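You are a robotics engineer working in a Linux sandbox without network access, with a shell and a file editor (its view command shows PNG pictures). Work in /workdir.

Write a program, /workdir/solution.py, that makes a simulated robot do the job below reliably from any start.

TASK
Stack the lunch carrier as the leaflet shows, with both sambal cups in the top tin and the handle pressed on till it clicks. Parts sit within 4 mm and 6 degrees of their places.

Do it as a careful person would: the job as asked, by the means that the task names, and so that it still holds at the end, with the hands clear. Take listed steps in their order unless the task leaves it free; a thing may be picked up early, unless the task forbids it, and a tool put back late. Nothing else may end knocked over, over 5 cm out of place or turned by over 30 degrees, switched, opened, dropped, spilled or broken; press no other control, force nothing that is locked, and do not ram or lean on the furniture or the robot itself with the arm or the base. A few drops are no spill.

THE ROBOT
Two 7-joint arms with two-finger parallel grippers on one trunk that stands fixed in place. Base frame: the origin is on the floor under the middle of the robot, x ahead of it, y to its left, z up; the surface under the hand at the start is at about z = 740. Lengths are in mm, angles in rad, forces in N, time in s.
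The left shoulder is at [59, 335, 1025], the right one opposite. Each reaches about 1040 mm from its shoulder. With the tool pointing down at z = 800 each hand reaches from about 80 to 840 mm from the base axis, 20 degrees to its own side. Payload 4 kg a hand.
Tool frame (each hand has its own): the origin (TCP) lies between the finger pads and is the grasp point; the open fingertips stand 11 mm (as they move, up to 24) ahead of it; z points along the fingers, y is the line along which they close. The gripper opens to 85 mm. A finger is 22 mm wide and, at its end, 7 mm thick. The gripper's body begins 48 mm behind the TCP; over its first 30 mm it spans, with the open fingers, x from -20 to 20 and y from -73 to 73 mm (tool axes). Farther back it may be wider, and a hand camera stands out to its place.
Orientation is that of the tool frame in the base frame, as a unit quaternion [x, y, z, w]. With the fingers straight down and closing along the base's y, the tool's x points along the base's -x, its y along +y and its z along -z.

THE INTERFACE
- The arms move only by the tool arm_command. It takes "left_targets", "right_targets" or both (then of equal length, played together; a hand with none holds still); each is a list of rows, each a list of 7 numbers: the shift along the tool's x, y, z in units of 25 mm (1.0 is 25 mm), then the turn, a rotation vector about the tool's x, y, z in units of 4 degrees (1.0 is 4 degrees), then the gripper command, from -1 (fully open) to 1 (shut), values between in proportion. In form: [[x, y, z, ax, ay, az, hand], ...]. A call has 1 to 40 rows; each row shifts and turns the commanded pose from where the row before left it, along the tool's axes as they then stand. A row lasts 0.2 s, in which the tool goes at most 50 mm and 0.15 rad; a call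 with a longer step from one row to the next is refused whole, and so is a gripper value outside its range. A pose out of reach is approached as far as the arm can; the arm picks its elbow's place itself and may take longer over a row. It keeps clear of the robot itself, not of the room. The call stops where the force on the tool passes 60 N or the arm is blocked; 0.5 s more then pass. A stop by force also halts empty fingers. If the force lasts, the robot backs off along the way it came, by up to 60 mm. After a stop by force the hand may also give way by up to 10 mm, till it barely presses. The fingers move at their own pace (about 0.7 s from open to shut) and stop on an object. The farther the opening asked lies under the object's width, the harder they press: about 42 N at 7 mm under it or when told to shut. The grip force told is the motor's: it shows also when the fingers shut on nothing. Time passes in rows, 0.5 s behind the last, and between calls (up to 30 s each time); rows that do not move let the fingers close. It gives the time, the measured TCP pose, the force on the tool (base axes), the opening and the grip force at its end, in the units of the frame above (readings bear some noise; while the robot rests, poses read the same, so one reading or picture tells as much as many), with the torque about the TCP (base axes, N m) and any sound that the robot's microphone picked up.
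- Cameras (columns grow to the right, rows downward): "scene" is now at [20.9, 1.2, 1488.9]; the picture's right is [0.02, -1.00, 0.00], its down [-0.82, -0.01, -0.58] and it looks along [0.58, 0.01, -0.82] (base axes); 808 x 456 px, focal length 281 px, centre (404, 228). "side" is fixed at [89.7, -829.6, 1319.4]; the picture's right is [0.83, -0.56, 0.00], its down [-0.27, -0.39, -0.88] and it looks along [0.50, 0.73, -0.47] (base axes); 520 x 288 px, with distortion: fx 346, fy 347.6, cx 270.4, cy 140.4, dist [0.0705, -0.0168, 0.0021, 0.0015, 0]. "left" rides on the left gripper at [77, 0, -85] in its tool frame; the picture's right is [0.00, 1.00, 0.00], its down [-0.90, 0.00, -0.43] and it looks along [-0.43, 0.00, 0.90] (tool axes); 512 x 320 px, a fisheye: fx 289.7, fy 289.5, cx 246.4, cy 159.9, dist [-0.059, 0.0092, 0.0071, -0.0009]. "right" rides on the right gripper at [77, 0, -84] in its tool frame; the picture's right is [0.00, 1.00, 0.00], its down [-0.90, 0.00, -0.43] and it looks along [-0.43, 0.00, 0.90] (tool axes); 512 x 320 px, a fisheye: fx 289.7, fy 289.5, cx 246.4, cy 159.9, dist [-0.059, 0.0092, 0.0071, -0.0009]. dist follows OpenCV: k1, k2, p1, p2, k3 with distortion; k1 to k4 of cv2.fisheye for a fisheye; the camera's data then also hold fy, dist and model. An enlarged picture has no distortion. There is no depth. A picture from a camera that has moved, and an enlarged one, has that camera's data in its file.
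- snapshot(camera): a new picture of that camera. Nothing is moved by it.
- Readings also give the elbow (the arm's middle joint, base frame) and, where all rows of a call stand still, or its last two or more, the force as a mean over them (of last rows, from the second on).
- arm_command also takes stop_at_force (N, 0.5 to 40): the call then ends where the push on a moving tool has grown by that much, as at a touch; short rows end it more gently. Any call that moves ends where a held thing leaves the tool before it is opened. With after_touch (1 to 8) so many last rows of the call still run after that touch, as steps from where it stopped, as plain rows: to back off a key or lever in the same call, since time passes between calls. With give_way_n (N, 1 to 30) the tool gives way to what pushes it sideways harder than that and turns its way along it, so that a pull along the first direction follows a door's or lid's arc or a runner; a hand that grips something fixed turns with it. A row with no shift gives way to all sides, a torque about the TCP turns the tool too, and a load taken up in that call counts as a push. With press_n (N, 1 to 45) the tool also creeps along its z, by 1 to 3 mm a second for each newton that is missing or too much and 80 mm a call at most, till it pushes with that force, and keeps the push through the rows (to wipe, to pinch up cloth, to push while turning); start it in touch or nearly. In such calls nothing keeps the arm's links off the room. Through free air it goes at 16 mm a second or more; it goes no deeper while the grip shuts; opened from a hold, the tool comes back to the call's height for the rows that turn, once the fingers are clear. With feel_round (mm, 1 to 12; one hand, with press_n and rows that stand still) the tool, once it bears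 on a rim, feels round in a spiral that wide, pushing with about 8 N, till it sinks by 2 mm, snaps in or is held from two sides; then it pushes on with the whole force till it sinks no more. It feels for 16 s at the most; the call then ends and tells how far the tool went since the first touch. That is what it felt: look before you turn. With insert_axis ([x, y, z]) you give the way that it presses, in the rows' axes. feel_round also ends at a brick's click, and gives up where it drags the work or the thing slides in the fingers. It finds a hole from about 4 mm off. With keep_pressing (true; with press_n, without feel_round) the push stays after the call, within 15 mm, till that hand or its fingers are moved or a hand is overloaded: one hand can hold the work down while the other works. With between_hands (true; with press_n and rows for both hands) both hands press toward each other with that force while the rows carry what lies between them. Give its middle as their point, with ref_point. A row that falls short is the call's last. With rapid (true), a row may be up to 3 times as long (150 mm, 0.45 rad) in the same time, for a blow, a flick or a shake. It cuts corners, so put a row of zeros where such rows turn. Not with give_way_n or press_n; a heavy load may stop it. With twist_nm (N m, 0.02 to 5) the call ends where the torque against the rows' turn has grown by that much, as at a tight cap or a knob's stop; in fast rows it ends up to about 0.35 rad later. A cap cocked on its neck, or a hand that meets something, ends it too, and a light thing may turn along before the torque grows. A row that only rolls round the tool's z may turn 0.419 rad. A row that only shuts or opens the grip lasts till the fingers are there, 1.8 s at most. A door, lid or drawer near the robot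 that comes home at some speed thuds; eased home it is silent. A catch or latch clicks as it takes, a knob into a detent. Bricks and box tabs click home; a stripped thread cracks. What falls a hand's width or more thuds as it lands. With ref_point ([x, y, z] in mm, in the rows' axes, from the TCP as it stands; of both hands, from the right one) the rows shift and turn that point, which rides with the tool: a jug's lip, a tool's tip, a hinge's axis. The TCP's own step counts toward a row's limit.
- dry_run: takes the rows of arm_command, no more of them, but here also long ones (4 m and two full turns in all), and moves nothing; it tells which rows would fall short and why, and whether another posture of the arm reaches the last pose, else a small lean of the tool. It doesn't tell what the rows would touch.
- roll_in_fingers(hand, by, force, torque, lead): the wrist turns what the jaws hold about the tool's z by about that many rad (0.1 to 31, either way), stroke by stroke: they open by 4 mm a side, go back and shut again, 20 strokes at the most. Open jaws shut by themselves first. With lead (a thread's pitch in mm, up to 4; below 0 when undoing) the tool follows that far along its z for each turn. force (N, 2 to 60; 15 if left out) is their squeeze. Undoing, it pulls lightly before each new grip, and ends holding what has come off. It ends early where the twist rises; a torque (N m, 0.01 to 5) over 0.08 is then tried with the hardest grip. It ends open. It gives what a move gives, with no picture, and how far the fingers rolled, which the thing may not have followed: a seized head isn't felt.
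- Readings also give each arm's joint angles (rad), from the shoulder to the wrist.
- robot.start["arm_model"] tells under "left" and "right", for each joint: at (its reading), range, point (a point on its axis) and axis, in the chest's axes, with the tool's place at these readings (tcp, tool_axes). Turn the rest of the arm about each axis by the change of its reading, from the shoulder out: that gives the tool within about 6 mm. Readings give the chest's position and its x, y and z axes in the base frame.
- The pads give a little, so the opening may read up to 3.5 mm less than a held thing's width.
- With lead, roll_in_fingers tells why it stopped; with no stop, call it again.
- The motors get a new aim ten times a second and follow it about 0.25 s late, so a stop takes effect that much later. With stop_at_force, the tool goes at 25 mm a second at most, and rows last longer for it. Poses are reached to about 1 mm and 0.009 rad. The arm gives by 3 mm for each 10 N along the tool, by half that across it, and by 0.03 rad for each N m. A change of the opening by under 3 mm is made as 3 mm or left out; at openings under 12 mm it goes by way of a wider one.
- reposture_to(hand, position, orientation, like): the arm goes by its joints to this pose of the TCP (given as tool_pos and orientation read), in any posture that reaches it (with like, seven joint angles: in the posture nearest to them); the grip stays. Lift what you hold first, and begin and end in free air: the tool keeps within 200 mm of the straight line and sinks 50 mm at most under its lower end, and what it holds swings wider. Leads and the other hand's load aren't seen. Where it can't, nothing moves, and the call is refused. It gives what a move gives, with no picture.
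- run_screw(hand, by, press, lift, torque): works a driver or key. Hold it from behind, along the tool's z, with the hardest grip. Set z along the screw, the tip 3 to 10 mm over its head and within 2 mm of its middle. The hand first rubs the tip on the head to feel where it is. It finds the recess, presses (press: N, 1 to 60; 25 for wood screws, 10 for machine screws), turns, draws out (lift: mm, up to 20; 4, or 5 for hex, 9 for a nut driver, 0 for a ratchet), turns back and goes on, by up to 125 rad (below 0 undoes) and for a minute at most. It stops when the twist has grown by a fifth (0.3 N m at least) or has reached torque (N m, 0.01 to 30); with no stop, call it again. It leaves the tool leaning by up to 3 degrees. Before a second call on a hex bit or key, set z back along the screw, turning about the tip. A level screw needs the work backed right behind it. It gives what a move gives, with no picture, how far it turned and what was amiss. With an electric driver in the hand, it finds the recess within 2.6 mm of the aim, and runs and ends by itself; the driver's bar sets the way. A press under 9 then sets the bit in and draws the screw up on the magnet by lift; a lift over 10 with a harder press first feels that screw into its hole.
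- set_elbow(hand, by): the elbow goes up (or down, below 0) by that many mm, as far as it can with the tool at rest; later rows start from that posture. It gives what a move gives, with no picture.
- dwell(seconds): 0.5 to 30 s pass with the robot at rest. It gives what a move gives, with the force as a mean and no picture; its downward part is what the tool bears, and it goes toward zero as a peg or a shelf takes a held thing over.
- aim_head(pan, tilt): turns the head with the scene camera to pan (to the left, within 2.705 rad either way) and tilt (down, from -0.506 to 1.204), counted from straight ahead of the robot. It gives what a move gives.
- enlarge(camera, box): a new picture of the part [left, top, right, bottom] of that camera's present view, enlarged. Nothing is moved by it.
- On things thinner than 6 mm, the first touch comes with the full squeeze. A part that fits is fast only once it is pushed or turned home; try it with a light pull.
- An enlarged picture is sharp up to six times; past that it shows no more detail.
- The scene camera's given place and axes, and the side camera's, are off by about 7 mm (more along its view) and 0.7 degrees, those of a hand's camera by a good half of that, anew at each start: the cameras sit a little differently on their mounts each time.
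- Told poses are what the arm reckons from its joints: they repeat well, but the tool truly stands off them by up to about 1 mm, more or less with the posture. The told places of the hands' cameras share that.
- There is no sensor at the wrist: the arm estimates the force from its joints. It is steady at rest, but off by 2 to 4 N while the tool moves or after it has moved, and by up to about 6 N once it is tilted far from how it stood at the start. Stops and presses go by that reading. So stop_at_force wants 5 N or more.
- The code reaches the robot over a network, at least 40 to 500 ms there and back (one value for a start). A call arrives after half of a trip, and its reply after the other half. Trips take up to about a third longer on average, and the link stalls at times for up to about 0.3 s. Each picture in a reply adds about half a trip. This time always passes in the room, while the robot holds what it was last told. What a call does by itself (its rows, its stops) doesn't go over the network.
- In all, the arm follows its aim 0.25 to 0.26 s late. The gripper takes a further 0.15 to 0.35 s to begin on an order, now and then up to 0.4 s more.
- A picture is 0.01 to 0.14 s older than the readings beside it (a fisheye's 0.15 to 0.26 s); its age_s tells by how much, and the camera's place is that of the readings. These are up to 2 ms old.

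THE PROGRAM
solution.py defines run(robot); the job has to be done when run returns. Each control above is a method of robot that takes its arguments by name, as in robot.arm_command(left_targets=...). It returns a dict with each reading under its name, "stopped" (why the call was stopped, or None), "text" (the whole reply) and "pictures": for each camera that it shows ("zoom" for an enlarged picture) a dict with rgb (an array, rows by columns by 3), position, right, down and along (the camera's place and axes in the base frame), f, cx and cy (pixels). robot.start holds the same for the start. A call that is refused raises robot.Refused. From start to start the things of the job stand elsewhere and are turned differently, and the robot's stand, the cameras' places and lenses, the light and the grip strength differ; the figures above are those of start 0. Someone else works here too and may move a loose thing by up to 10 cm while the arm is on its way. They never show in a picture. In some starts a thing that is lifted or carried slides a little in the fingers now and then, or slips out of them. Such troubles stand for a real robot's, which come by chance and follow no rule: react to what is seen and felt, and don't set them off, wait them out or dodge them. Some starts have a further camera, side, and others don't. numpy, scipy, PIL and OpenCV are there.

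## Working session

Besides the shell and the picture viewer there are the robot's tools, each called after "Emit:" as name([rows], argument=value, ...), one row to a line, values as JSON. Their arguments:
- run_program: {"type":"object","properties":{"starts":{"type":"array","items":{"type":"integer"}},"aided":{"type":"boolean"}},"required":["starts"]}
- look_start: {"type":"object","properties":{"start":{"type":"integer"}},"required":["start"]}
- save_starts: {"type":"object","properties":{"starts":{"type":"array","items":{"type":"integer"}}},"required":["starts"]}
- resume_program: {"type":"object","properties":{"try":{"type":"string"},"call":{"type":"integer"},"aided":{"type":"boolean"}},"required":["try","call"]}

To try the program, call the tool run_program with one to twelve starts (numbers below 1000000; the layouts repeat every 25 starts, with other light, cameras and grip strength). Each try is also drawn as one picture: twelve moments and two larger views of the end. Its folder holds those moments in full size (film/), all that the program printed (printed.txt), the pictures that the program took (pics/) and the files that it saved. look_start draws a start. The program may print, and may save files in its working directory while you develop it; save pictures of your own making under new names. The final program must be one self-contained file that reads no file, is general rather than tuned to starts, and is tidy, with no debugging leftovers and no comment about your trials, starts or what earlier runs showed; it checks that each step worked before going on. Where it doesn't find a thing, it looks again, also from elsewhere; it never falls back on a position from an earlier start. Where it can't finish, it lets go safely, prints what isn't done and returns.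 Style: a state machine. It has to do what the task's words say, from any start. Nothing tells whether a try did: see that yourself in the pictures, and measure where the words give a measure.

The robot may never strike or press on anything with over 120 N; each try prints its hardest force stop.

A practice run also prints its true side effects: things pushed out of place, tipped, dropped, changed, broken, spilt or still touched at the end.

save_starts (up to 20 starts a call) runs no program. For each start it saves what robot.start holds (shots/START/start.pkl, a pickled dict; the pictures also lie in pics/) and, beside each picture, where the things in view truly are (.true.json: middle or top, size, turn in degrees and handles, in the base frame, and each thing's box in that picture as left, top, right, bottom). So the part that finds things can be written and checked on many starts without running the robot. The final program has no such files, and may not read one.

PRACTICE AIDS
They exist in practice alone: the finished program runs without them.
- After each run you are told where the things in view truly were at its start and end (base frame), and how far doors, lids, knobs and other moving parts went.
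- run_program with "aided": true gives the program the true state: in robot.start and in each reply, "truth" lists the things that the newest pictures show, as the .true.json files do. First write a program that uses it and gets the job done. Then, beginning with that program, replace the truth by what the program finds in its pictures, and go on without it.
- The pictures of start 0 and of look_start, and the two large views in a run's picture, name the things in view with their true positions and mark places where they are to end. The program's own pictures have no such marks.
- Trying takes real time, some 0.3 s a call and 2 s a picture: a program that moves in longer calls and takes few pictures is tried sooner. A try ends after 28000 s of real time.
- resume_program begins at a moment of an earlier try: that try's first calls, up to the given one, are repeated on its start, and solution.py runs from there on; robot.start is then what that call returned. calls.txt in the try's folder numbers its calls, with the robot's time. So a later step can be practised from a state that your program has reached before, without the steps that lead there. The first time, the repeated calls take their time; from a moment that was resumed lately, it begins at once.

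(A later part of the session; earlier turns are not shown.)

```bash
cd /workdir && md5sum solution.py bak/final_c9.py && wc -l solution.py dev/p*.py && cat dev/t48.py
```

```text
d4980983661686b917b167976436436a  solution.py
d4980983661686b917b167976436436a  bak/final_c9.py
  1999 solution.py
   159 dev/p0_head.py
   597 dev/p1_motion.py
   447 dev/p2_vision.py
   796 dev/p3_job.py
  3998 total
# offline: how often does a cup have no plan when poses are off by a few mm?
import sys
exec(open('dev/tplan.py').read().split("if __name__")[0])
link,hands,w=setup(19)
for h in hands: goto(link,w,h,h.home,gripper_outline(85)); h.home_joints=h.joints
for n in TINS: w.stacked[n]=seat_of(n); del w.loose[n]
rng=np.random.default_rng(0)
for k in range(10):
    w.frame=resting('frame',683+rng.normal()*2*(k>0),121+rng.normal()*2*(k>0),-117+rng.normal()*(k>0)+180*(k%2))
    out=[]
    for n in CUPS:
        p=w.plan(hands,n,w.loose[n],w.ends(n)); r=None
        if not p: r=w.plan_relay(hands,n,w.loose[n])
        q=p or r
        out.append(None if not q else ('relay' if r else 'direct',q.hand.side,round(float(q.cost),1),float(vector(q.grasp.tool)[4].round()),q.end[:2,3].round().tolist()))
    print(vector(w.frame)[[0,1,3]].round(1),round(w.strain(hands,w.frame),2),out,flush=True)
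```

```bash
cd /workdir && cat dev/p0_head.py dev/p1_motion.py
```

```text
"""Stacks a five-tin lunch carrier: the tins, two sambal cups, the lid and the handle.

Lengths are in mm and angles in degrees, except joint angles. A pose is a 4 x 4 matrix.
A part's own frame has z up and x along the line between its lugs, sockets or uprights.
"""
import copy
import itertools
from collections import Counter, namedtuple
from contextlib import suppress

import cv2
import numpy as np
from scipy.ndimage import map_coordinates, maximum_filter
from scipy.optimize import least_squares
from scipy.spatial import Delaunay
from scipy.spatial.transform import Rotation

TABLE = 740.0
TINS = ("green", "yellow", "blue", "pink", "cream")
CUPS = ("cup 1", "cup 2")
ORDER = TINS + CUPS + ("lid", "handle")
UPRIGHT, ON_ITS_SIDE, UPSIDE_DOWN = range(3)

# The parts. Origins: frame, middle of the foot; tin, middle of the rim; cup, middle of
# the cap; lid, middle of the plate's top; handle, middle of the black grip.
POST_X, POST_HALF, POST_TOP, BASE_R, BASE_TOP = 68.0, 1.05, 247.0, 62.0, 7.0
TIN_R, TIN_INNER, TIN_H, TIN_PITCH, TIN_FLOOR = 60.0, 56.5, 46.0, 42.0, 7.0
FIRST_RIM = 50.0
LUG_TOP, LUG_BOTTOM, LUG_END = -8.0, -16.0, 73.5
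CUP_R, CUP_H, CUP_X = 22.0, 27.0, 29.0
LID_R, LID_H, LID_PLATE, KNOB_R, KNOB_H = 61.0, 8.0, 2.0, 11.0, 24.0
GRIP_R, GRIP_HALF, BAR_UNDER, SOCKET_END = 8.0, 35.0, -40.0, -56.0


class Setback(Exception):
    """A step did not work out; the message says what was seen or felt."""


# ---------------------------------------------------------------- geometry

def pose(x=0.0, y=0.0, z=0.0, heading=0.0, lean=0.0, roll=0.0):
    return poses(np.array([[x, y, z, heading, lean, roll]], float))[0]


def poses(vectors):
    result = np.tile(np.eye(4), (len(vectors), 1, 1))
    result[:, :3, :3] = Rotation.from_euler("ZYX", vectors[:, 3:], degrees=True).as_matrix()
    result[:, :3, 3] = vectors[:, :3]
    return result


def vector(T):
    """The arguments of pose() that give T, with the roll between 0 and 360."""
    angles = Rotation.from_matrix(T[:3, :3]).as_euler("ZYX", degrees=True)
    return np.r_[T[:3, 3], angles[:2], angles[2] % 360]


def apply(T, points):
    return np.asarray(points, float) @ T[:3, :3].T + T[:3, 3]


def inverse(T):
    return np.linalg.inv(T)


def raised(T, dz):
    return pose(z=dz) @ T


def wrap(angle, period=360.0):
    return (angle + period / 2) % period - period / 2


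def heading_of(T):
    return np.degrees(np.arctan2(T[1, 0], T[0, 0]))


def tilt_of(T):
    return np.degrees(np.arccos(np.clip(T[2, 2], -1, 1)))


def gap(A, B):
    """Distance and angle between two poses."""
    turn = Rotation.from_matrix(A[:3, :3].T @ B[:3, :3]).magnitude()
    return np.linalg.norm(A[:3, 3] - B[:3, 3]), np.degrees(turn)


def between(A, B, shares):
    """Poses at these shares of the straight way from A to B."""
    t = np.array(shares, float)[:, None]
    turn = Rotation.from_matrix(A[:3, :3].T @ B[:3, :3]).as_rotvec()
    result = np.tile(np.eye(4), (len(t), 1, 1))
    result[:, :3, :3] = A[:3, :3] @ Rotation.from_rotvec(t * turn).as_matrix()
    result[:, :3, 3] = A[:3, 3] + t * (B[:3, 3] - A[:3, 3])
    return result


def line(A, B):
    distance, angle = gap(A, B)
    return between(A, B, np.linspace(0, 1, 2 + int(max(distance / 35, angle / 10))))


def ring(radius, z, count=12):
    a = np.linspace(0, 2 * np.pi, count, endpoint=False)
    return np.c_[radius * np.cos(a), radius * np.sin(a), np.full(count, float(z))]


def corners(xs, ys, zs):
    return np.array(list(itertools.product(xs, ys, zs)), float)


def kind_of(name):
    return "tin" if name in TINS else name.split()[0]


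def is_level(T):
    return abs(T[2, 2]) < 0.5


def resting(name, x, y, heading=0.0, way=UPRIGHT):
    """The pose of a part that rests on the table. The handle always lies; a cup that has fallen may rest any way."""
    kind = kind_of(name)
    if kind == "handle":
        return pose(x, y, TABLE + GRIP_R, heading, 0, 93)
    if way == ON_ITS_SIDE:
        return pose(x, y, TABLE + CUP_R + 0.6, heading, 83)
    if way == UPSIDE_DOWN:
        return pose(x, y, TABLE - 0.6, heading, 0, 180)
    return pose(x, y, TABLE + {"frame": 0, "tin": TIN_H, "cup": CUP_H, "lid": LID_H}[kind], heading)


def way_of(T):
    return round(tilt_of(T) / 90)


def settled(name, T):
    """The pose at rest on the table that is nearest to T."""
    rolls = kind_of(name) == "cup" and is_level(T)
    return resting(name, *T[:2, 3], heading_of(T @ pose(lean=-90 * rolls)), way_of(T))


def sliding(kind, T, shift, rise, turn):
    """Amounts, as for pose() in a part's own axes, by which it may slide, rise and turn on the table."""
    up = np.argmax(np.abs(T[2, :3]))
    amounts = np.r_[np.full(3, float(shift)), np.zeros(3)]
    amounts[up], amounts[5 - up] = rise, turn * (kind == "tin" or is_level(T))
    return amounts


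def seat_of(name):
    """A part's place in the finished carrier, in the frame's axes."""
    top = FIRST_RIM + TIN_PITCH * (len(TINS) - 1)
    if name in TINS:
        return pose(z=FIRST_RIM + TIN_PITCH * TINS.index(name))
    if name == "lid":
        return pose(z=top + LID_PLATE)
    if name == "handle":
        return pose(z=POST_TOP - BAR_UNDER)
    return pose(CUP_X if name == "cup 1" else -CUP_X, 0, top - TIN_H + TIN_FLOOR + CUP_H)


# ---------------------------------------------------------------- arms

class Chain:
    """An arm's kinematics; predicts the joint angles along a path of tool poses."""

    EASY = np.array([[-2.9, -2.1, -2.9, 0.33, -2.9, -1.99, -2.97], [2.9, 2.1, 2.9, 2.45, 2.9, 1.99, 2.97]])
    UTMOST = np.array([[-3.0, -2.17, -3.0, 0.19, -3.0, -2.025, -3.03], [3.0, 2.17, 3.0, 2.5, 3.0, 2.025, 3.03]])

    def __init__(self, model, chest):
        self.zero = np.array(model["at"])
        self.points = np.array(model["point"]) + chest
        self.axes = np.array(model["axis"]) / np.linalg.norm(model["axis"], axis=1)[:, None]
        self.cross = np.array([np.cross(np.eye(3), axis) for axis in self.axes])
        self.tcp = np.array(model["tcp"]) + chest
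        self.tool = np.array(model["tool_axes"]).T
        self.shoulder = self.points[1]

    def forward(self, joints):
        """The tool's position and axes, the Jacobian with lengths in units of 300 mm, and the elbow."""
        d = (joints - self.zero)[:, None, None]
        turns = np.eye(3) + np.sin(d) * self.cross + (1 - np.cos(d)) * (self.cross @ self.cross)
        R, shift = np.eye(3), np.zeros(3)
        axes, points = np.empty((7, 3)), np.empty((7, 3))
        for i in range(7):
            axes[i], points[i] = R @ self.axes[i], R @ self.points[i] + shift
            R = R @ turns[i]
            shift = points[i] - R @ self.points[i]
        tcp = R @ self.tcp + shift
        return tcp, R @ self.tool, np.vstack([np.cross(axes, tcp - points).T / 300, axes.T]), points[3]

    def follow(self, joints, path, tight=False):
        """The joints at the path's end and how strained the way is, or None if it can't be gone."""
        low, high = self.UTMOST if tight else self.EASY
        allowed = min(0.0, np.minimum(joints - low, high - joints).min() - 0.02)
        least = np.inf
        for T in path:
            before = joints
            for _ in range(8):
                tcp, R, J, elbow = self.forward(joints)
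                E = T[:3, :3] @ R.T
                error = np.r_[(T[:3, 3] - tcp) / 300, (E - E.T)[[2, 0, 1], [1, 2, 0]] / 2]
                if np.abs(error).max() < 3e-3:
                    break
                joints = joints + J.T @ np.linalg.solve(J @ J.T + 1e-3 * np.eye(6), error)
            else:
                return None
            least = min(least, *(joints - low), *(high - joints))
            if least < allowed or np.abs(joints - before).max() > 0.9 or elbow[2] < self.shoulder[2] + 20:
                return None
        return joints, max(0.0, 1 - least / 0.3) ** 2

    def span(self, T):
        """From the shoulder to the wrist, with the tool at this pose."""
        return T[:3, 3] - 310 * T[:3, 2] - self.shoulder

    def may_reach(self, T, tight=False):
        low, high = (215, 732) if tight else (260, 725)
        return low < np.linalg.norm(self.span(T)) < high

    def awkwardness(self, T):
        """Grows toward the end of the arm's reach, and as the hand's camera turns to face the shoulder."""
        span = self.span(T)
        facing = abs(wrap(heading_of(T) - np.degrees(np.arctan2(-span[1], -span[0]))))
        return max(0, (np.linalg.norm(span) - 640) / 70) ** 2 + max(0, 1 - facing / 35) ** 2


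class Link:
    """The robot together with its latest readings, and whether a click has been heard."""

    def __init__(self, robot):
        self.robot = robot
        self.state = dict(robot.start)
        self.clicked = False

    def call(self, control, **arguments):
        try:
            reply = getattr(self.robot, control)(**arguments)
        except self.robot.Refused as refusal:
            raise Setback(f"{control} was refused: {refusal}") from None
        self.state.update(reply)
        self.clicked |= "snap" in str(reply.get("heard"))
        return reply

    def enlarge(self, camera, whole, pixels):
        """A new picture of that part of the camera's whole picture which holds the pixels."""
        size = whole["rgb"].shape[1::-1]
        box = np.clip([pixels.min(axis=0), pixels.max(axis=0)], 0, size)
        return self.call("enlarge", camera=camera, box=box.ravel().tolist())["pictures"]["zoom"]


class Hand:
    """One arm with its gripper and camera."""

    def __init__(self, link, side):
        self.link, self.side = link, side
        self.sign = 1 if side == "left" else -1
        self.chain = Chain(link.state["arm_model"][side], np.array(link.state["chest position"]))
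        self.home = pose(340, 500 * self.sign, 1120, -95 * self.sign, 0, 180)
        self.home_joints = None
        self.opening = 85.0
        self.lens = link.state["pictures"][side]
        self.mount = inverse(self.pose) @ camera_pose(self.lens)
        self.correction = np.eye(4)
        self.calibrated = False

    def reading(self, name):
        return np.array(self.link.state[f"{self.side}_{name}"], float)

    @property
    def pose(self):
        T = np.eye(4)
        T[:3, :3] = Rotation.from_quat(self.reading("orientation")).as_matrix()
        T[:3, 3] = self.reading("tool_pos")
        return T

    @property
    def joints(self):
        return self.reading("joint angles")

    @property
    def width(self):
        return float(self.reading("grip_width"))

    def row(self, A, B):
        step = inverse(A) @ B
        turn = Rotation.from_matrix(step[:3, :3]).as_rotvec(degrees=True)
        return [*map(float, step[:3, 3] / 25), *map(float, turn / 4), 1 - 2 * self.opening / 85]

    def still(self, count):
        return [self.row(np.eye(4), np.eye(4))] * count

    def rows(self, path, speed):
        """Rows along the path that start and end gently; speed is in mm a row."""
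        steps = np.array([gap(A, B) for A, B in itertools.pairwise(path)])
        clock = np.r_[0, np.cumsum(np.maximum(steps[:, 0] / speed, steps[:, 1] / min(7.5, speed / 4)) + 1e-6)]
        count = int(np.ceil(clock[-1])) + (3 if clock[-1] > 1 else 0)
        pace = np.minimum(1, np.minimum(np.arange(count) + 0.7, count - np.arange(count) - 0.3) / 2.5)
        stops = [path[0]]
        for moment in np.cumsum(pace) / pace.sum() * clock[-1]:
            i = min(np.searchsorted(clock, moment, "right") - 1, len(steps) - 1)
            stops.append(between(path[i], path[i + 1], [min(1, (moment - clock[i]) / (clock[i + 1] - clock[i]))])[0])
        return [self.row(A, B) for A, B in itertools.pairwise(stops)]

    def send(self, rows, **options):
        """Plays the rows; returns why they were stopped, or None."""
        for batch in np.array_split(rows, -(-len(rows) // 40)):
            stopped = self.link.call("arm_command", **{f"{self.side}_targets": batch.tolist()}, **options)["stopped"]
            if stopped:
                return stopped
        return None

    def travel(self, legs, speed=42.0):
        """Goes along the legs of a route through free air."""
        stopped = self.send([row for leg in legs for row in self.rows(leg, speed)] + self.still(1))
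        if stopped:
            raise Setback(f"the {self.side} arm was {stopped}")
        distance, angle = gap(self.pose, legs[-1][-1])
        if distance > 10 or angle > 4:
            raise Setback(f"the {self.side} arm fell short by {distance:.0f} mm and {angle:.0f} degrees")

    def move(self, target, speed=25.0):
        self.travel([line(self.pose, target)], speed)

    def feel(self, target, force, speed=5.0):
        """Goes straight to the target unless it touches something first; returns whether it stopped."""
        return bool(self.send(self.rows(line(self.pose, target), speed), stop_at_force=force))

    def grip(self, opening):
        self.opening = float(np.clip(opening, 0, 85))
        self.send(self.still(1))

    def view(self, points, solids=()):
        """A new picture of the hand's camera, enlarged round these points."""
        local = apply(inverse(self.pose @ self.mount @ self.correction), points)
        flat = np.clip(local[:, :2] / np.maximum(local[:, 2:], 20), (-0.95, -0.48), (0.95, 0.48))
        low, high = flat.min(axis=0) - 0.1, flat.max(axis=0) + 0.1
        square = corners((low[0], high[0]), (low[1], high[1]), (0,))[:, :2]
        lens = self.lens
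        matrix = np.array([[lens["f"], 0, lens["cx"]], [0, lens["fy"], lens["cy"]], [0, 0, 1]])
        pixels = cv2.fisheye.distortPoints(square[None], matrix, np.array(lens["dist"], float))[0]
        picture = self.link.enlarge(self.side, lens, pixels)
        return View(picture, self.correction, [(self.width, self.pose), *solids])


# ---------------------------------------------------------------- planning

# tool: the tool's pose in the part's frame; opening, squeeze, release: the openings before, during
# and after the hold; width: what the fingers then measure; stacks: whether the part can be stacked so.
Grasp = namedtuple("Grasp", "tool opening squeeze release width stacks cost")
Plan = namedtuple("Plan", "hand grasp turn end relay cost")

LUGS = corners((-LUG_END, LUG_END), (0,), (LUG_BOTTOM,))
UNDERSIDES = {
    "tin": np.vstack([ring(TIN_R, -TIN_H, 16), ring(30, -TIN_H, 5), LUGS]),
    "cup": np.vstack([ring(CUP_R, 0, 8), ring(CUP_R - 3, -CUP_H, 8)]),
    "lid": np.vstack([ring(LID_R, -LID_H, 16), ring(30, -LID_H, 5)]),
    "handle": corners(np.linspace(-LUG_END, LUG_END, 7), (-10, 10), (SOCKET_END, -25)),
    "frame": np.vstack([ring(BASE_R, 0, 24), ring(30, 0, 5), corners((-LUG_END, LUG_END), (-10, 10), (0,))]),
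}
# The height over the table at which a part waits above the carrier.
HOVER = {"tin": POST_TOP + 12 + TIN_H, "cup": POST_TOP + 14, "lid": POST_TOP + 20, "handle": POST_TOP + 14 - SOCKET_END}
# How far the gripper's outline, which is drawn generously at the fingertips, stays over the table in a grasp.
HEADROOM = {"tin": -3, "cup": 4, "lid": -3, "handle": -3, "frame": 0}
< truncated lines 365-501 >
...r each pose has to rise for the body to clear the table and the obstacles."""
        points = body @ path[:, :3, :3].transpose(0, 2, 1) + path[:, None, :3, 3]
        floor = np.full(points.shape[:2], TABLE)
        low, high = points.min(axis=(0, 1)), points.max(axis=(0, 1))
        for x, y, radius, top in obstacles:
            reach = radius + aside
            if low[0] - reach < x < high[0] + reach and low[1] - reach < y < high[1] + reach:
                near = np.hypot(points[..., 0] - x, points[..., 1] - y) < reach
                floor[near] = np.maximum(floor[near], top)
        return (floor + above - points[..., 2]).max(axis=1)

    def routes(self, start, end, body, obstacles, room):
        """Routes as lists of legs, with their costs: straight up, over everything in the way, straight down."""
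        a, b = vector(start), vector(end)
        short = wrap(b[3] - a[3])
        across = np.array([a[1] - b[1], b[0] - a[0]])
        across /= max(np.linalg.norm(across), 150.0)
        for bow, turn in itertools.product((0, 110, -110, 220, -220), (short, short - np.copysign(360, short))):
            b[3] = a[3] + turn
            count = 3 + int(max((np.linalg.norm(b[:3] - a[:3]) + abs(bow)) / 22, np.abs(b[3:] - a[3:]).max() / 8))
            t = np.linspace(0, 1, count)[:, None]
            way = a + t * (b - a)
            way[:, :2] += np.sin(np.pi * t) * bow * across
            need = way[:, 2] + np.maximum(0, self.lift(poses(way), body, obstacles, 22 * room, 12 * room))
            need = np.maximum(need, np.r_[need[1:], 0])
            run = np.r_[0, np.cumsum(np.linalg.norm(np.diff(way[:, :2], axis=0), axis=1))]
            way[:, 2] = (need - 0.8 * np.maximum(0, np.abs(run - run[:, None]) - 20)).max(axis=1)
            over = poses(way)
            legs = [line(start, over[0]), over, line(over[-1], end)]
            legs = [leg for leg in legs if leg is over or gap(leg[0], leg[-1])[0] > 0.01]
            yield legs, abs(turn) / 900 + abs(bow) / 700

    def route(self, hand, joints, start, end, body, obstacles, tight=False):
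        """The first route that the arm can go: its legs, the joints at its end and its cost.

        A tight route passes nearer to things and to the joints' limits than any plan counts on.
        """
        if not hand.chain.may_reach(end, tight):
            return None
        for legs, cost in self.routes(start, end, body, obstacles, 0.7 if tight else 1.0):
            path = np.concatenate(legs)
            if all(hand.chain.may_reach(T, tight) for T in path[2:]):
                gone = hand.chain.follow(joints, path, tight)
                if gone:
                    return legs, gone[0], cost + gone[1]
        return None

    def vantage(self, hand, tool, target, offset):
        """A free pose with the target at that offset from the TCP, turned like the tool and leaning as needed."""
        upright = tool @ pose(*(apply(inverse(tool), target) - offset))
        away = target - hand.chain.shoulder
        pivot = pose(*target, np.degrees(np.arctan2(away[1], away[0])))
        for lean in range(0, 41, 8):
            T = pivot @ pose(lean=-lean) @ inverse(pivot) @ upright
            T = raised(T, max(0, self.lift(T[None], gripper_outline(85), self.obstacles(), 24, 15)[0]))
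            if np.linalg.norm(hand.chain.span(T)) < 695:
                break
        return T

    def look_pose(self, hand, name, part, tool):
        """Where the hand stands, turned as for the grasp, to see the whole part clear of the fingers."""
        middle = apply(part, [0, 0, {"handle": -24, "frame": POST_TOP}.get(name, 0)])
        aside = apply(inverse(tool), middle)[1] / 2
        offset = {"cup": (30, 0, 100), "handle": (22, aside, 135)}.get(kind_of(name), (40, aside, 135))
        return self.vantage(hand, tool, middle, offset)

    def ends(self, name, frame=None):
        """The poses in which the part fits the carrier."""
        frame = self.frame if frame is None else frame
        return [frame @ self.place(name) @ pose(heading=h) for h in range(0, 360, 30 if name == "lid" else 180)]

    @staticmethod
    def hover(name, end, relay):
        return raised(end, 40 if relay else TABLE + HOVER[kind_of(name)] - end[2, 3])

    def has_room(self, kind, tool, opening, obstacles, aside):
        """Whether the open gripper touches nothing at a grasp and just before it."""
        path = between(backed(tool), tool, (0, 0.5, 1) if is_level(tool) else (1,))
        return self.lift(path, gripper_outline(opening), obstacles, aside, HEADROOM[kind]).max() <= 0

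    def picks(self, hand, name, part):
        """Grasps of the part that touch nothing else, each with the turn of the part it uses and a cost."""
        kind, in_carrier = kind_of(name), self.on_carrier(part)
        obstacles = self.obstacles((name, "frame") if in_carrier else (name,))
        step = 15 if kind == "cup" and gap(part, self.frame)[0] < 155 else 45
        step = 360 if kind in ("handle", "frame") else 180 if kind == "tin" or in_carrier else step
        for grasp, turn in itertools.product(grasps(name), range(0, 360, step)):
            tool = part @ pose(heading=turn) @ grasp.tool
            if in_carrier:
                grasp = grasp._replace(opening=grasp.release)
            if hand.chain.may_reach(backed(tool)) and not (in_carrier and not self.fits(name, grasp, tool)):
                for aside, cost in ((22, 0.0), (12, 0.4), (4, 1.5)):
                    if self.has_room(kind, tool, grasp.opening, obstacles, aside):
                        yield grasp, turn, cost
                        break

    def fits(self, name, grasp, tool, frame=None):
        """Whether the hand has room at the carrier; with a cup, it may not lean far toward the nearer upright."""
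        local = inverse(self.frame if frame is None else frame) @ tool
        cup = local @ inverse(grasp.tool)
        return grasp.stacks and not (kind_of(name) == "cup" and -local[0, 2] * np.sign(cup[0, 3]) > 0.2)

    def drops(self, hand, name, grasp, ends, relay):
        """Those of the ends to which the hand may bring the part with this grasp, each with a cost."""
        obstacles = self.obstacles((name,)) if relay else None
        for end in ends:
            tool, over = end @ grasp.tool, self.hover(name, end, relay) @ grasp.tool
            if hand.chain.may_reach(over) and hand.chain.may_reach(tool) and (
                    self.has_room(kind_of(name), tool, grasp.release, obstacles, 15) if relay
                    else self.fits(name, grasp, tool)):
                yield end, hand.chain.awkwardness(over)

    @staticmethod
    def carried(name, grasp):
        return np.vstack([gripper_outline(grasp.width), apply(inverse(grasp.tool), UNDERSIDES[kind_of(name)])])

    def approach(self, hand, name, part, pick, grasp):
        """The joints and the cost after looking at the part and going down to it, or None."""
        joints, start, total = hand.joints, hand.pose, 0.0
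        for stop in self.look_pose(hand, name, part, pick), backed(pick):
            way = self.route(hand, joints, start, stop, gripper_outline(grasp.opening), self.obstacles())
            if not way:
                return None
            joints, start, total = way[1], stop, total + way[2] / 2
        down = hand.chain.follow(joints, line(start, pick))
        return down and (down[0], total + down[1])

    def delivery(self, hand, joints, start, name, grasp, end, relay):
        """The cost of carrying the part to the end, or None."""
        over = self.hover(name, end, relay) @ grasp.tool
        way = self.route(hand, joints, start, over, self.carried(name, grasp), self.obstacles((name,)))
        down = way and hand.chain.follow(way[1], line(raised(over, 8), end @ grasp.tool))
        return down and way[2] + 2 * down[1] + 1e-3

    def plan(self, hands, name, part, ends, relay=False, enough=4):
        """The cheapest of the first few workable ways to pick the part up and bring it to one of the ends."""
        options = []
        for hand in hands:
            drops = {}
            for grasp, turn, cost in self.picks(hand, name, part):
                pick, key = part @ pose(heading=turn) @ grasp.tool, grasp.tool.tobytes()
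                if key not in drops:
                    drops[key] = list(self.drops(hand, name, grasp, ends, relay))
                cost += grasp.cost + hand.chain.awkwardness(pick)
                cost += max(0, self.attempts[name, hand.side, key, relay] - 1)
                options += [(cost + more, hand, grasp, turn, end, pick) for end, more in drops[key]]
        plans, approaches = [], {}
        for guess, hand, grasp, turn, end, pick in sorted(options, key=lambda option: option[0])[:80]:
            key = hand.side, pick.tobytes()
            if key not in approaches:
                approaches[key] = self.approach(hand, name, part, pick, grasp)
            cost = approaches[key] and self.delivery(hand, approaches[key][0], pick, name, grasp, end, relay)
            if cost:
                plans.append(Plan(hand, grasp, turn, end, relay, guess + approaches[key][1] + cost))
                if len(plans) == enough:
                    break
        return min(plans, key=lambda plan: plan.cost, default=None)

    def note_attempt(self, name, plan):
        """A grasp that has been tried again and again counts as dearer, so that another gets its turn."""
        self.attempts[name, plan.hand.side, plan.grasp.tool.tobytes(), plan.relay] += 1

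    def plan_held(self, hand, name, grasp, ends, relay=False):
        """A way to bring the part that the hand holds to one of the ends."""
        for end, cost in sorted(self.drops(hand, name, grasp, ends, relay), key=lambda drop: drop[1]):
            if self.delivery(hand, hand.joints, hand.pose, name, grasp, end, relay):
                return Plan(hand, grasp, 0, end, relay, cost)
        return None

    def on_table(self, spots):
        """Which of these spots lie between places where parts have stood."""
        return Delaunay(self.known_table, qhull_options="QJ").find_simplex(spots) >= 0

    def free_spots(self, name, way):
        """For each of a few free spots of the table, the best first: the part's poses there."""
        obstacles = self.obstacles((name,))
        spots = corners(np.arange(350, 760, 20), np.arange(-480, 481, 20), (0,))[:, :2]
        spots = spots[self.on_table(spots)]
        room = (np.linalg.norm(spots[:, None] - obstacles[:, :2], axis=-1) - obstacles[:, 2]).min(axis=1)
        room -= 30 if kind_of(name) == "cup" else 88
        rank = np.linalg.norm(spots - (480, 0), axis=1) - 3 * np.minimum(room, 50)
        chosen = []
        for spot in spots[room > 0][np.argsort(rank[room > 0])]:
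            if len(chosen) < 10 and all(np.linalg.norm(spot - other) > 90 for other in chosen):
                chosen.append(spot)
                yield [resting(name, *spot, heading, way) for heading in range(0, 360, 45)]

    def plan_relay(self, hands, name, part, way=UPRIGHT):
        """A plan that sets the part down on a free spot from which it can be stacked or, if it lies, set upright."""
        for ends in self.free_spots(name, way):
            while plan := self.plan(hands, name, part, ends, relay=True, enough=1):
                if (self.plan(hands, name, plan.end, self.ends(name), enough=1)
                        or way == ON_ITS_SIDE and self.plan_relay(hands, name, plan.end)):
                    return plan
                ends = [end for end in ends if end is not plan.end and (name in TINS or is_level(end))]
        return None

    def next_move(self, hands, name):
        part = self.loose[name]
        return (self.plan(hands, name, part, self.ends(name)) or self.plan_relay(hands, name, part)
                or name in CUPS and way_of(part) != UPRIGHT and self.plan_relay(hands, name, part, ON_ITS_SIDE))

    def strain(self, hands, frame):
        """How hard it is to reach into the top tin with the frame at this pose."""
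        def costs(name):
            for hand, grasp, end in itertools.product(hands, grasps(name), self.ends(name, frame)):
                over = self.hover(name, end, False) @ grasp.tool
                if self.fits(name, grasp, end @ grasp.tool, frame):
                    yield grasp.cost + hand.chain.awkwardness(over) + 5 * (not hand.chain.may_reach(over))
        return max(min(costs(name)) for name in CUPS)

    def room_round(self, frame):
        """How far the frame, at this pose, stands from the nearest other thing."""
        outline, obstacles = apply(frame, UNDERSIDES["frame"]), self.obstacles(("frame",))
        return (np.linalg.norm(outline[:, None, :2] - obstacles[:, :2], axis=-1) - obstacles[:, 2]).min()

    def handier_frame(self, hands):
        """The frame's pose, or one a little nearer or turned, if it stands almost out of reach."""
        best, least = self.frame, self.strain(hands, self.frame) - 0.8
        for (x, y), turn in itertools.product([(0, 0), (-35, 0), (-28, 20), (-28, -20), (-18, 0)], (0, 18, -18)):
            frame = pose(x, y) @ self.frame @ pose(heading=turn)
            strain = self.strain(hands, frame) + abs(turn) / 60
            if self.room_round(frame) > 18 and strain < least:
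                best, least = frame, strain
        return best

    def can_fill(self, hands, frame):
        """Whether the arms could stack all the loose parts in the empty frame, if it stood at this pose."""
        future = copy.deepcopy(self)
        future.frame = frame
        for name in ORDER:
            if name in future.loose and not future.next_move(hands, name):
                return False
            future.loose.pop(name, None)
            future.stacked[name] = seat_of(name)
            if name == TINS[0]:
                future.frame = future.handier_frame(hands)
                if future.strain(hands, future.frame) > MOST_STRAIN:
                    return False
        return True

    def plan_fetch(self, hands):
        """A plan that lifts the empty frame to a free place nearby, where the arms can fill it."""
        options, tried = [], []
        for x, y, turn in corners(range(-140, 141, 20), range(-140, 141, 20), (0, 25, -25)):
            frame, shift = pose(x, y) @ self.frame @ pose(heading=turn), np.hypot(x, y)
            room = self.room_round(frame)
            if shift <= 140 and room > 15 and self.on_table(frame[:2, 3]):
                options.append((self.strain(hands, frame) + shift / 60 + abs(turn) / 60 - min(room, 50) / 40, frame))
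        for _, frame in sorted(options, key=lambda option: option[0]):
            if len(tried) < 6 and all(gap(frame, other)[0] > 35 for other in tried):
                tried.append(frame)
                plan = self.plan(hands, "frame", self.frame, [frame], relay=True)
                if plan and self.can_fill(hands, frame):
                    return plan
        return None
```

```bash
cd /workdir && sed -n 200,350p dev/p1_motion.py
```

```text
    "frame": np.vstack([ring(BASE_R, 0, 24), ring(30, 0, 5), corners((-LUG_END, LUG_END), (-10, 10), (0,))]),
}
# The height over the table at which a part waits above the carrier.
HOVER = {"tin": POST_TOP + 12 + TIN_H, "cup": POST_TOP + 14, "lid": POST_TOP + 20, "handle": POST_TOP + 14 - SOCKET_END}
# How far the gripper's outline, which is drawn generously at the fingertips, stays over the table in a grasp.
HEADROOM = {"tin": -3, "cup": 4, "lid": -3, "handle": -3, "frame": 0}
# The strain, as World.strain gives it, beyond which the arms can't be counted on to reach into the top tin.
MOST_STRAIN = 1.8


def outline_of(kind):
    return np.vstack([UNDERSIDES[kind], UNDERSIDES[kind] * (1, 1, 0)])


def backed(tool):
    """Where the tool stands just before a grasp and just after it."""
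    return tool @ pose(z=-70) if is_level(tool) else raised(tool, 32)


def tip_ahead(opening):
    return 24 - 13 * (opening / 85) ** 2


def gripper_outline(opening):
    half = opening / 2
    return np.vstack([
        corners((-11, 11), (-half - 7, -half, half, half + 7), (tip_ahead(opening),)),
        corners((-11, 11), (-half - 13, half + 13), (tip_ahead(opening) - 7,)),
        corners((-18, 18), (-half - 30, half + 30), (tip_ahead(opening) - 45,)),
        corners((-20, 20), (-max(63, half + 31), -30, 0, 30, max(63, half + 31)), (-62,)),
        corners((-56, 40, 68, 100), (-15, 15), (-85,)),
        corners((50, 80), (-46, 0, 46), (-138,)),
        *(ring(45, z, 8) for z in (-110, -170, -220, -270, -320))])


def grasps(name):
    """Ways to hold a tin (by its wall), a cup (its sides), the lid (knob), the frame (an upright) or the handle."""
    kind, result = kind_of(name), []
    if kind == "tin":
        best = 68 if name == "cream" else 93
        for around, side, lean in itertools.product((best, 40, 135), (1, -1), (0, 10, 20, 27)):
            tool = pose(heading=side * around) @ pose(58.2, 0, -11, -side * 90, lean, 180) @ pose(z=-17)
            result.append(Grasp(tool, 26, 0, 18, 3.8, around == best, (lean / 25) ** 2))
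    elif kind == "cup":
        for lean in (0, 10, -10, 20, -20, 27, -27):
            tool = pose(0, 0, -5, 0, lean, 180) @ pose(z=-14)
            result.append(Grasp(tool, 70, 40, 50, 43.5, True, (lean / 20) ** 2))
        # For a cup that has fallen over: from its side, or from its foot, where it is narrower.
        for lean in (42, -42, 65, -65, 83, -83, 105, -105):
            result.append(Grasp(pose(0, 0, -5, 0, lean, 180) @ pose(z=-14), 62, 40, 52, 43.5, False, 3))
        for lean in (132, -132, 148, -148):
            result.append(Grasp(pose(0, 0, -20, 0, lean, 180) @ pose(z=-14), 62, 37, 50, 40.5, False, 3))
    elif kind == "lid":
        for lean in (0, 15, 30):
            tool = pose(0, 0, KNOB_H - 9, 0, lean, 180) @ pose(z=-15)
            result.append(Grasp(tool, 55, 0, 45, 2 * KNOB_R, True, (lean / 35) ** 2))
    elif kind == "frame":
        for end, heading, lean in itertools.product((-POST_X, POST_X), (90, -90), (25, 0, -20, -40, -55)):
            tool = pose(end, 0, POST_TOP - 17, heading, lean, 180) @ pose(z=-13)
            result.append(Grasp(tool, 34, 0, 34, 3.2, True, (lean / 50) ** 2))
    else:
        for heading, lean, roll in itertools.product((0, 180), (0, 12, -12, 22, -22), (0, 10, -10, 18, -18)):
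            back = 17 + abs(lean) / 5 + abs(roll) / 4.8
            tool = pose(roll=-93) @ pose(0, 0, 0, heading, lean, 180 + roll) @ pose(z=-back)
            result.append(Grasp(tool, 34 - abs(roll) / 1.8, 0, 32 - abs(roll) / 2, 2 * GRIP_R,
                                roll == 0 and abs(lean) < 15, (lean / 14) ** 2 + (roll / 9) ** 2))
        # For a handle whose grip lies against the carrier: by one of its sockets, leaning away.
        for end, heading, lean in itertools.product((-POST_X, POST_X), (0, 180), (0, 15, 30, 45)):
            tool = pose(end, 0, SOCKET_END + 1, 0, 0, -93) @ pose(0, 0, 0, 90, lean, 180) @ pose(heading=heading)
            result.append(Grasp(tool @ pose(z=-17 - lean / 6), 30, 0, 26, 11, False, 7 + lean / 30))
    return result


class World:
    """Where the things are, and routes between them."""

    def __init__(self):
        self.loose = {}         # poses of the parts that are neither held nor stacked
        self.frame = None
        self.stacked = {}       # poses of the stacked parts, in the frame's axes
        self.leaflet = set()    # cylinders
        self.known_table = []   # places where a part has stood
        self.attempts = Counter()

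    def top_tin(self):
        return next((name for name in TINS[::-1] if name in self.stacked), None)

    def top(self):
        """The uppermost round part of the carrier, and its pose in the frame's axes."""
        name = "lid" if "lid" in self.stacked else self.top_tin() or "frame"
        return name, self.stacked.get(name, np.eye(4))

    def place(self, name):
        """Where a part belongs, in the frame's axes: the cups and the lid go with the top tin."""
        if kind_of(name) in ("cup", "lid") and TINS[-1] in self.stacked:
            return self.stacked[TINS[-1]] @ inverse(seat_of(TINS[-1])) @ seat_of(name)
        return seat_of(name)

    def solids(self, origin):
        """The frame, the top tin and what lies in or on it, with the frame at that pose."""
        names = [name for name in self.stacked if name not in TINS or name == self.top_tin()]
        return [("frame", origin)] + [(kind_of(name), origin @ self.stacked[name]) for name in names]

    def on_carrier(self, T):
        return np.linalg.norm(T[:2, 3] - self.frame[:2, 3]) < BASE_R

    def on_uprights(self, tin):
        """Whether both uprights pass through the lugs of a tin at this pose."""
        return np.all(np.abs(apply(inverse(self.frame) @ tin, LUGS)) < (POST_X + 8, 9, POST_TOP - 10))

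    def tips_covered(self):
        return "handle" in self.stacked or "handle" in self.loose and self.on_carrier(self.loose["handle"])

    def carrier_shapes(self, margin):
        level = self.stacked[self.top_tin()][2, 3] if self.stacked else BASE_TOP
        shapes = [([(0, 0, 0)], BASE_R, level), ([(-POST_X, 0, 0), (POST_X, 0, 0)], 12 + margin, POST_TOP)]
        if "lid" in self.stacked:
            shapes.append(([(0, 0, 0)], 15, POST_TOP))
        if "handle" in self.stacked:
            shapes.append((corners((-60, -30, 0, 30, 60), (0,), (0,)), 20, POST_TOP + 50))
        return [(self.frame, at, radius, TABLE + top) for at, radius, top in shapes]

    def obstacles(self, without=(), margin=0):
        """Upright cylinders, as rows of x, y, radius and top; the margin widens the frame's uprights."""
        shapes = [] if self.frame is None or "frame" in without else self.carrier_shapes(margin)
        for name, T in self.loose.items():
            if name in without:
                continue
            if name in TINS:
                shapes += [(T, [(0, 0, 0)], TIN_R, T[2, 3]), (T, [(-66, 0, 0), (66, 0, 0)], 11, T[2, 3])]
            elif name == "handle":
                shapes.append((T, corners((-55, -20, 20, 55), (0,), (-40, -10)), 20, T[2, 3] + 14))
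            elif name == "lid":
                shapes += [(T, [(0, 0, 0)], LID_R, T[2, 3]), (T, [(0, 0, 0)], 14, T[2, 3] + KNOB_H)]
            else:
                top = apply(T, UNDERSIDES["cup"])[:, 2].max()
                shapes.append((T, [(0, 0, -CUP_H / 2)], CUP_R + 4 * is_level(T), top))
        cylinders = [(*p[:2], radius, top) for T, at, radius, top in shapes for p in apply(T, at)]
        return np.array(cylinders + sorted(self.leaflet)).reshape(-1, 4)

    @staticmethod
    def lift(path, body, obstacles, aside, above):
        """How far each pose has to rise for the body to clear the table and the obstacles."""
        points = body @ path[:, :3, :3].transpose(0, 2, 1) + path[:, None, :3, 3]
        floor = np.full(points.shape[:2], TABLE)
        low, high = points.min(axis=(0, 1)), points.max(axis=(0, 1))
        for x, y, radius, top in obstacles:
            reach = radius + aside
            if low[0] - reach < x < high[0] + reach and low[1] - reach < y < high[1] + reach:
                near = np.hypot(points[..., 0] - x, points[..., 1] - y) < reach
                floor[near] = np.maximum(floor[near], top)
```

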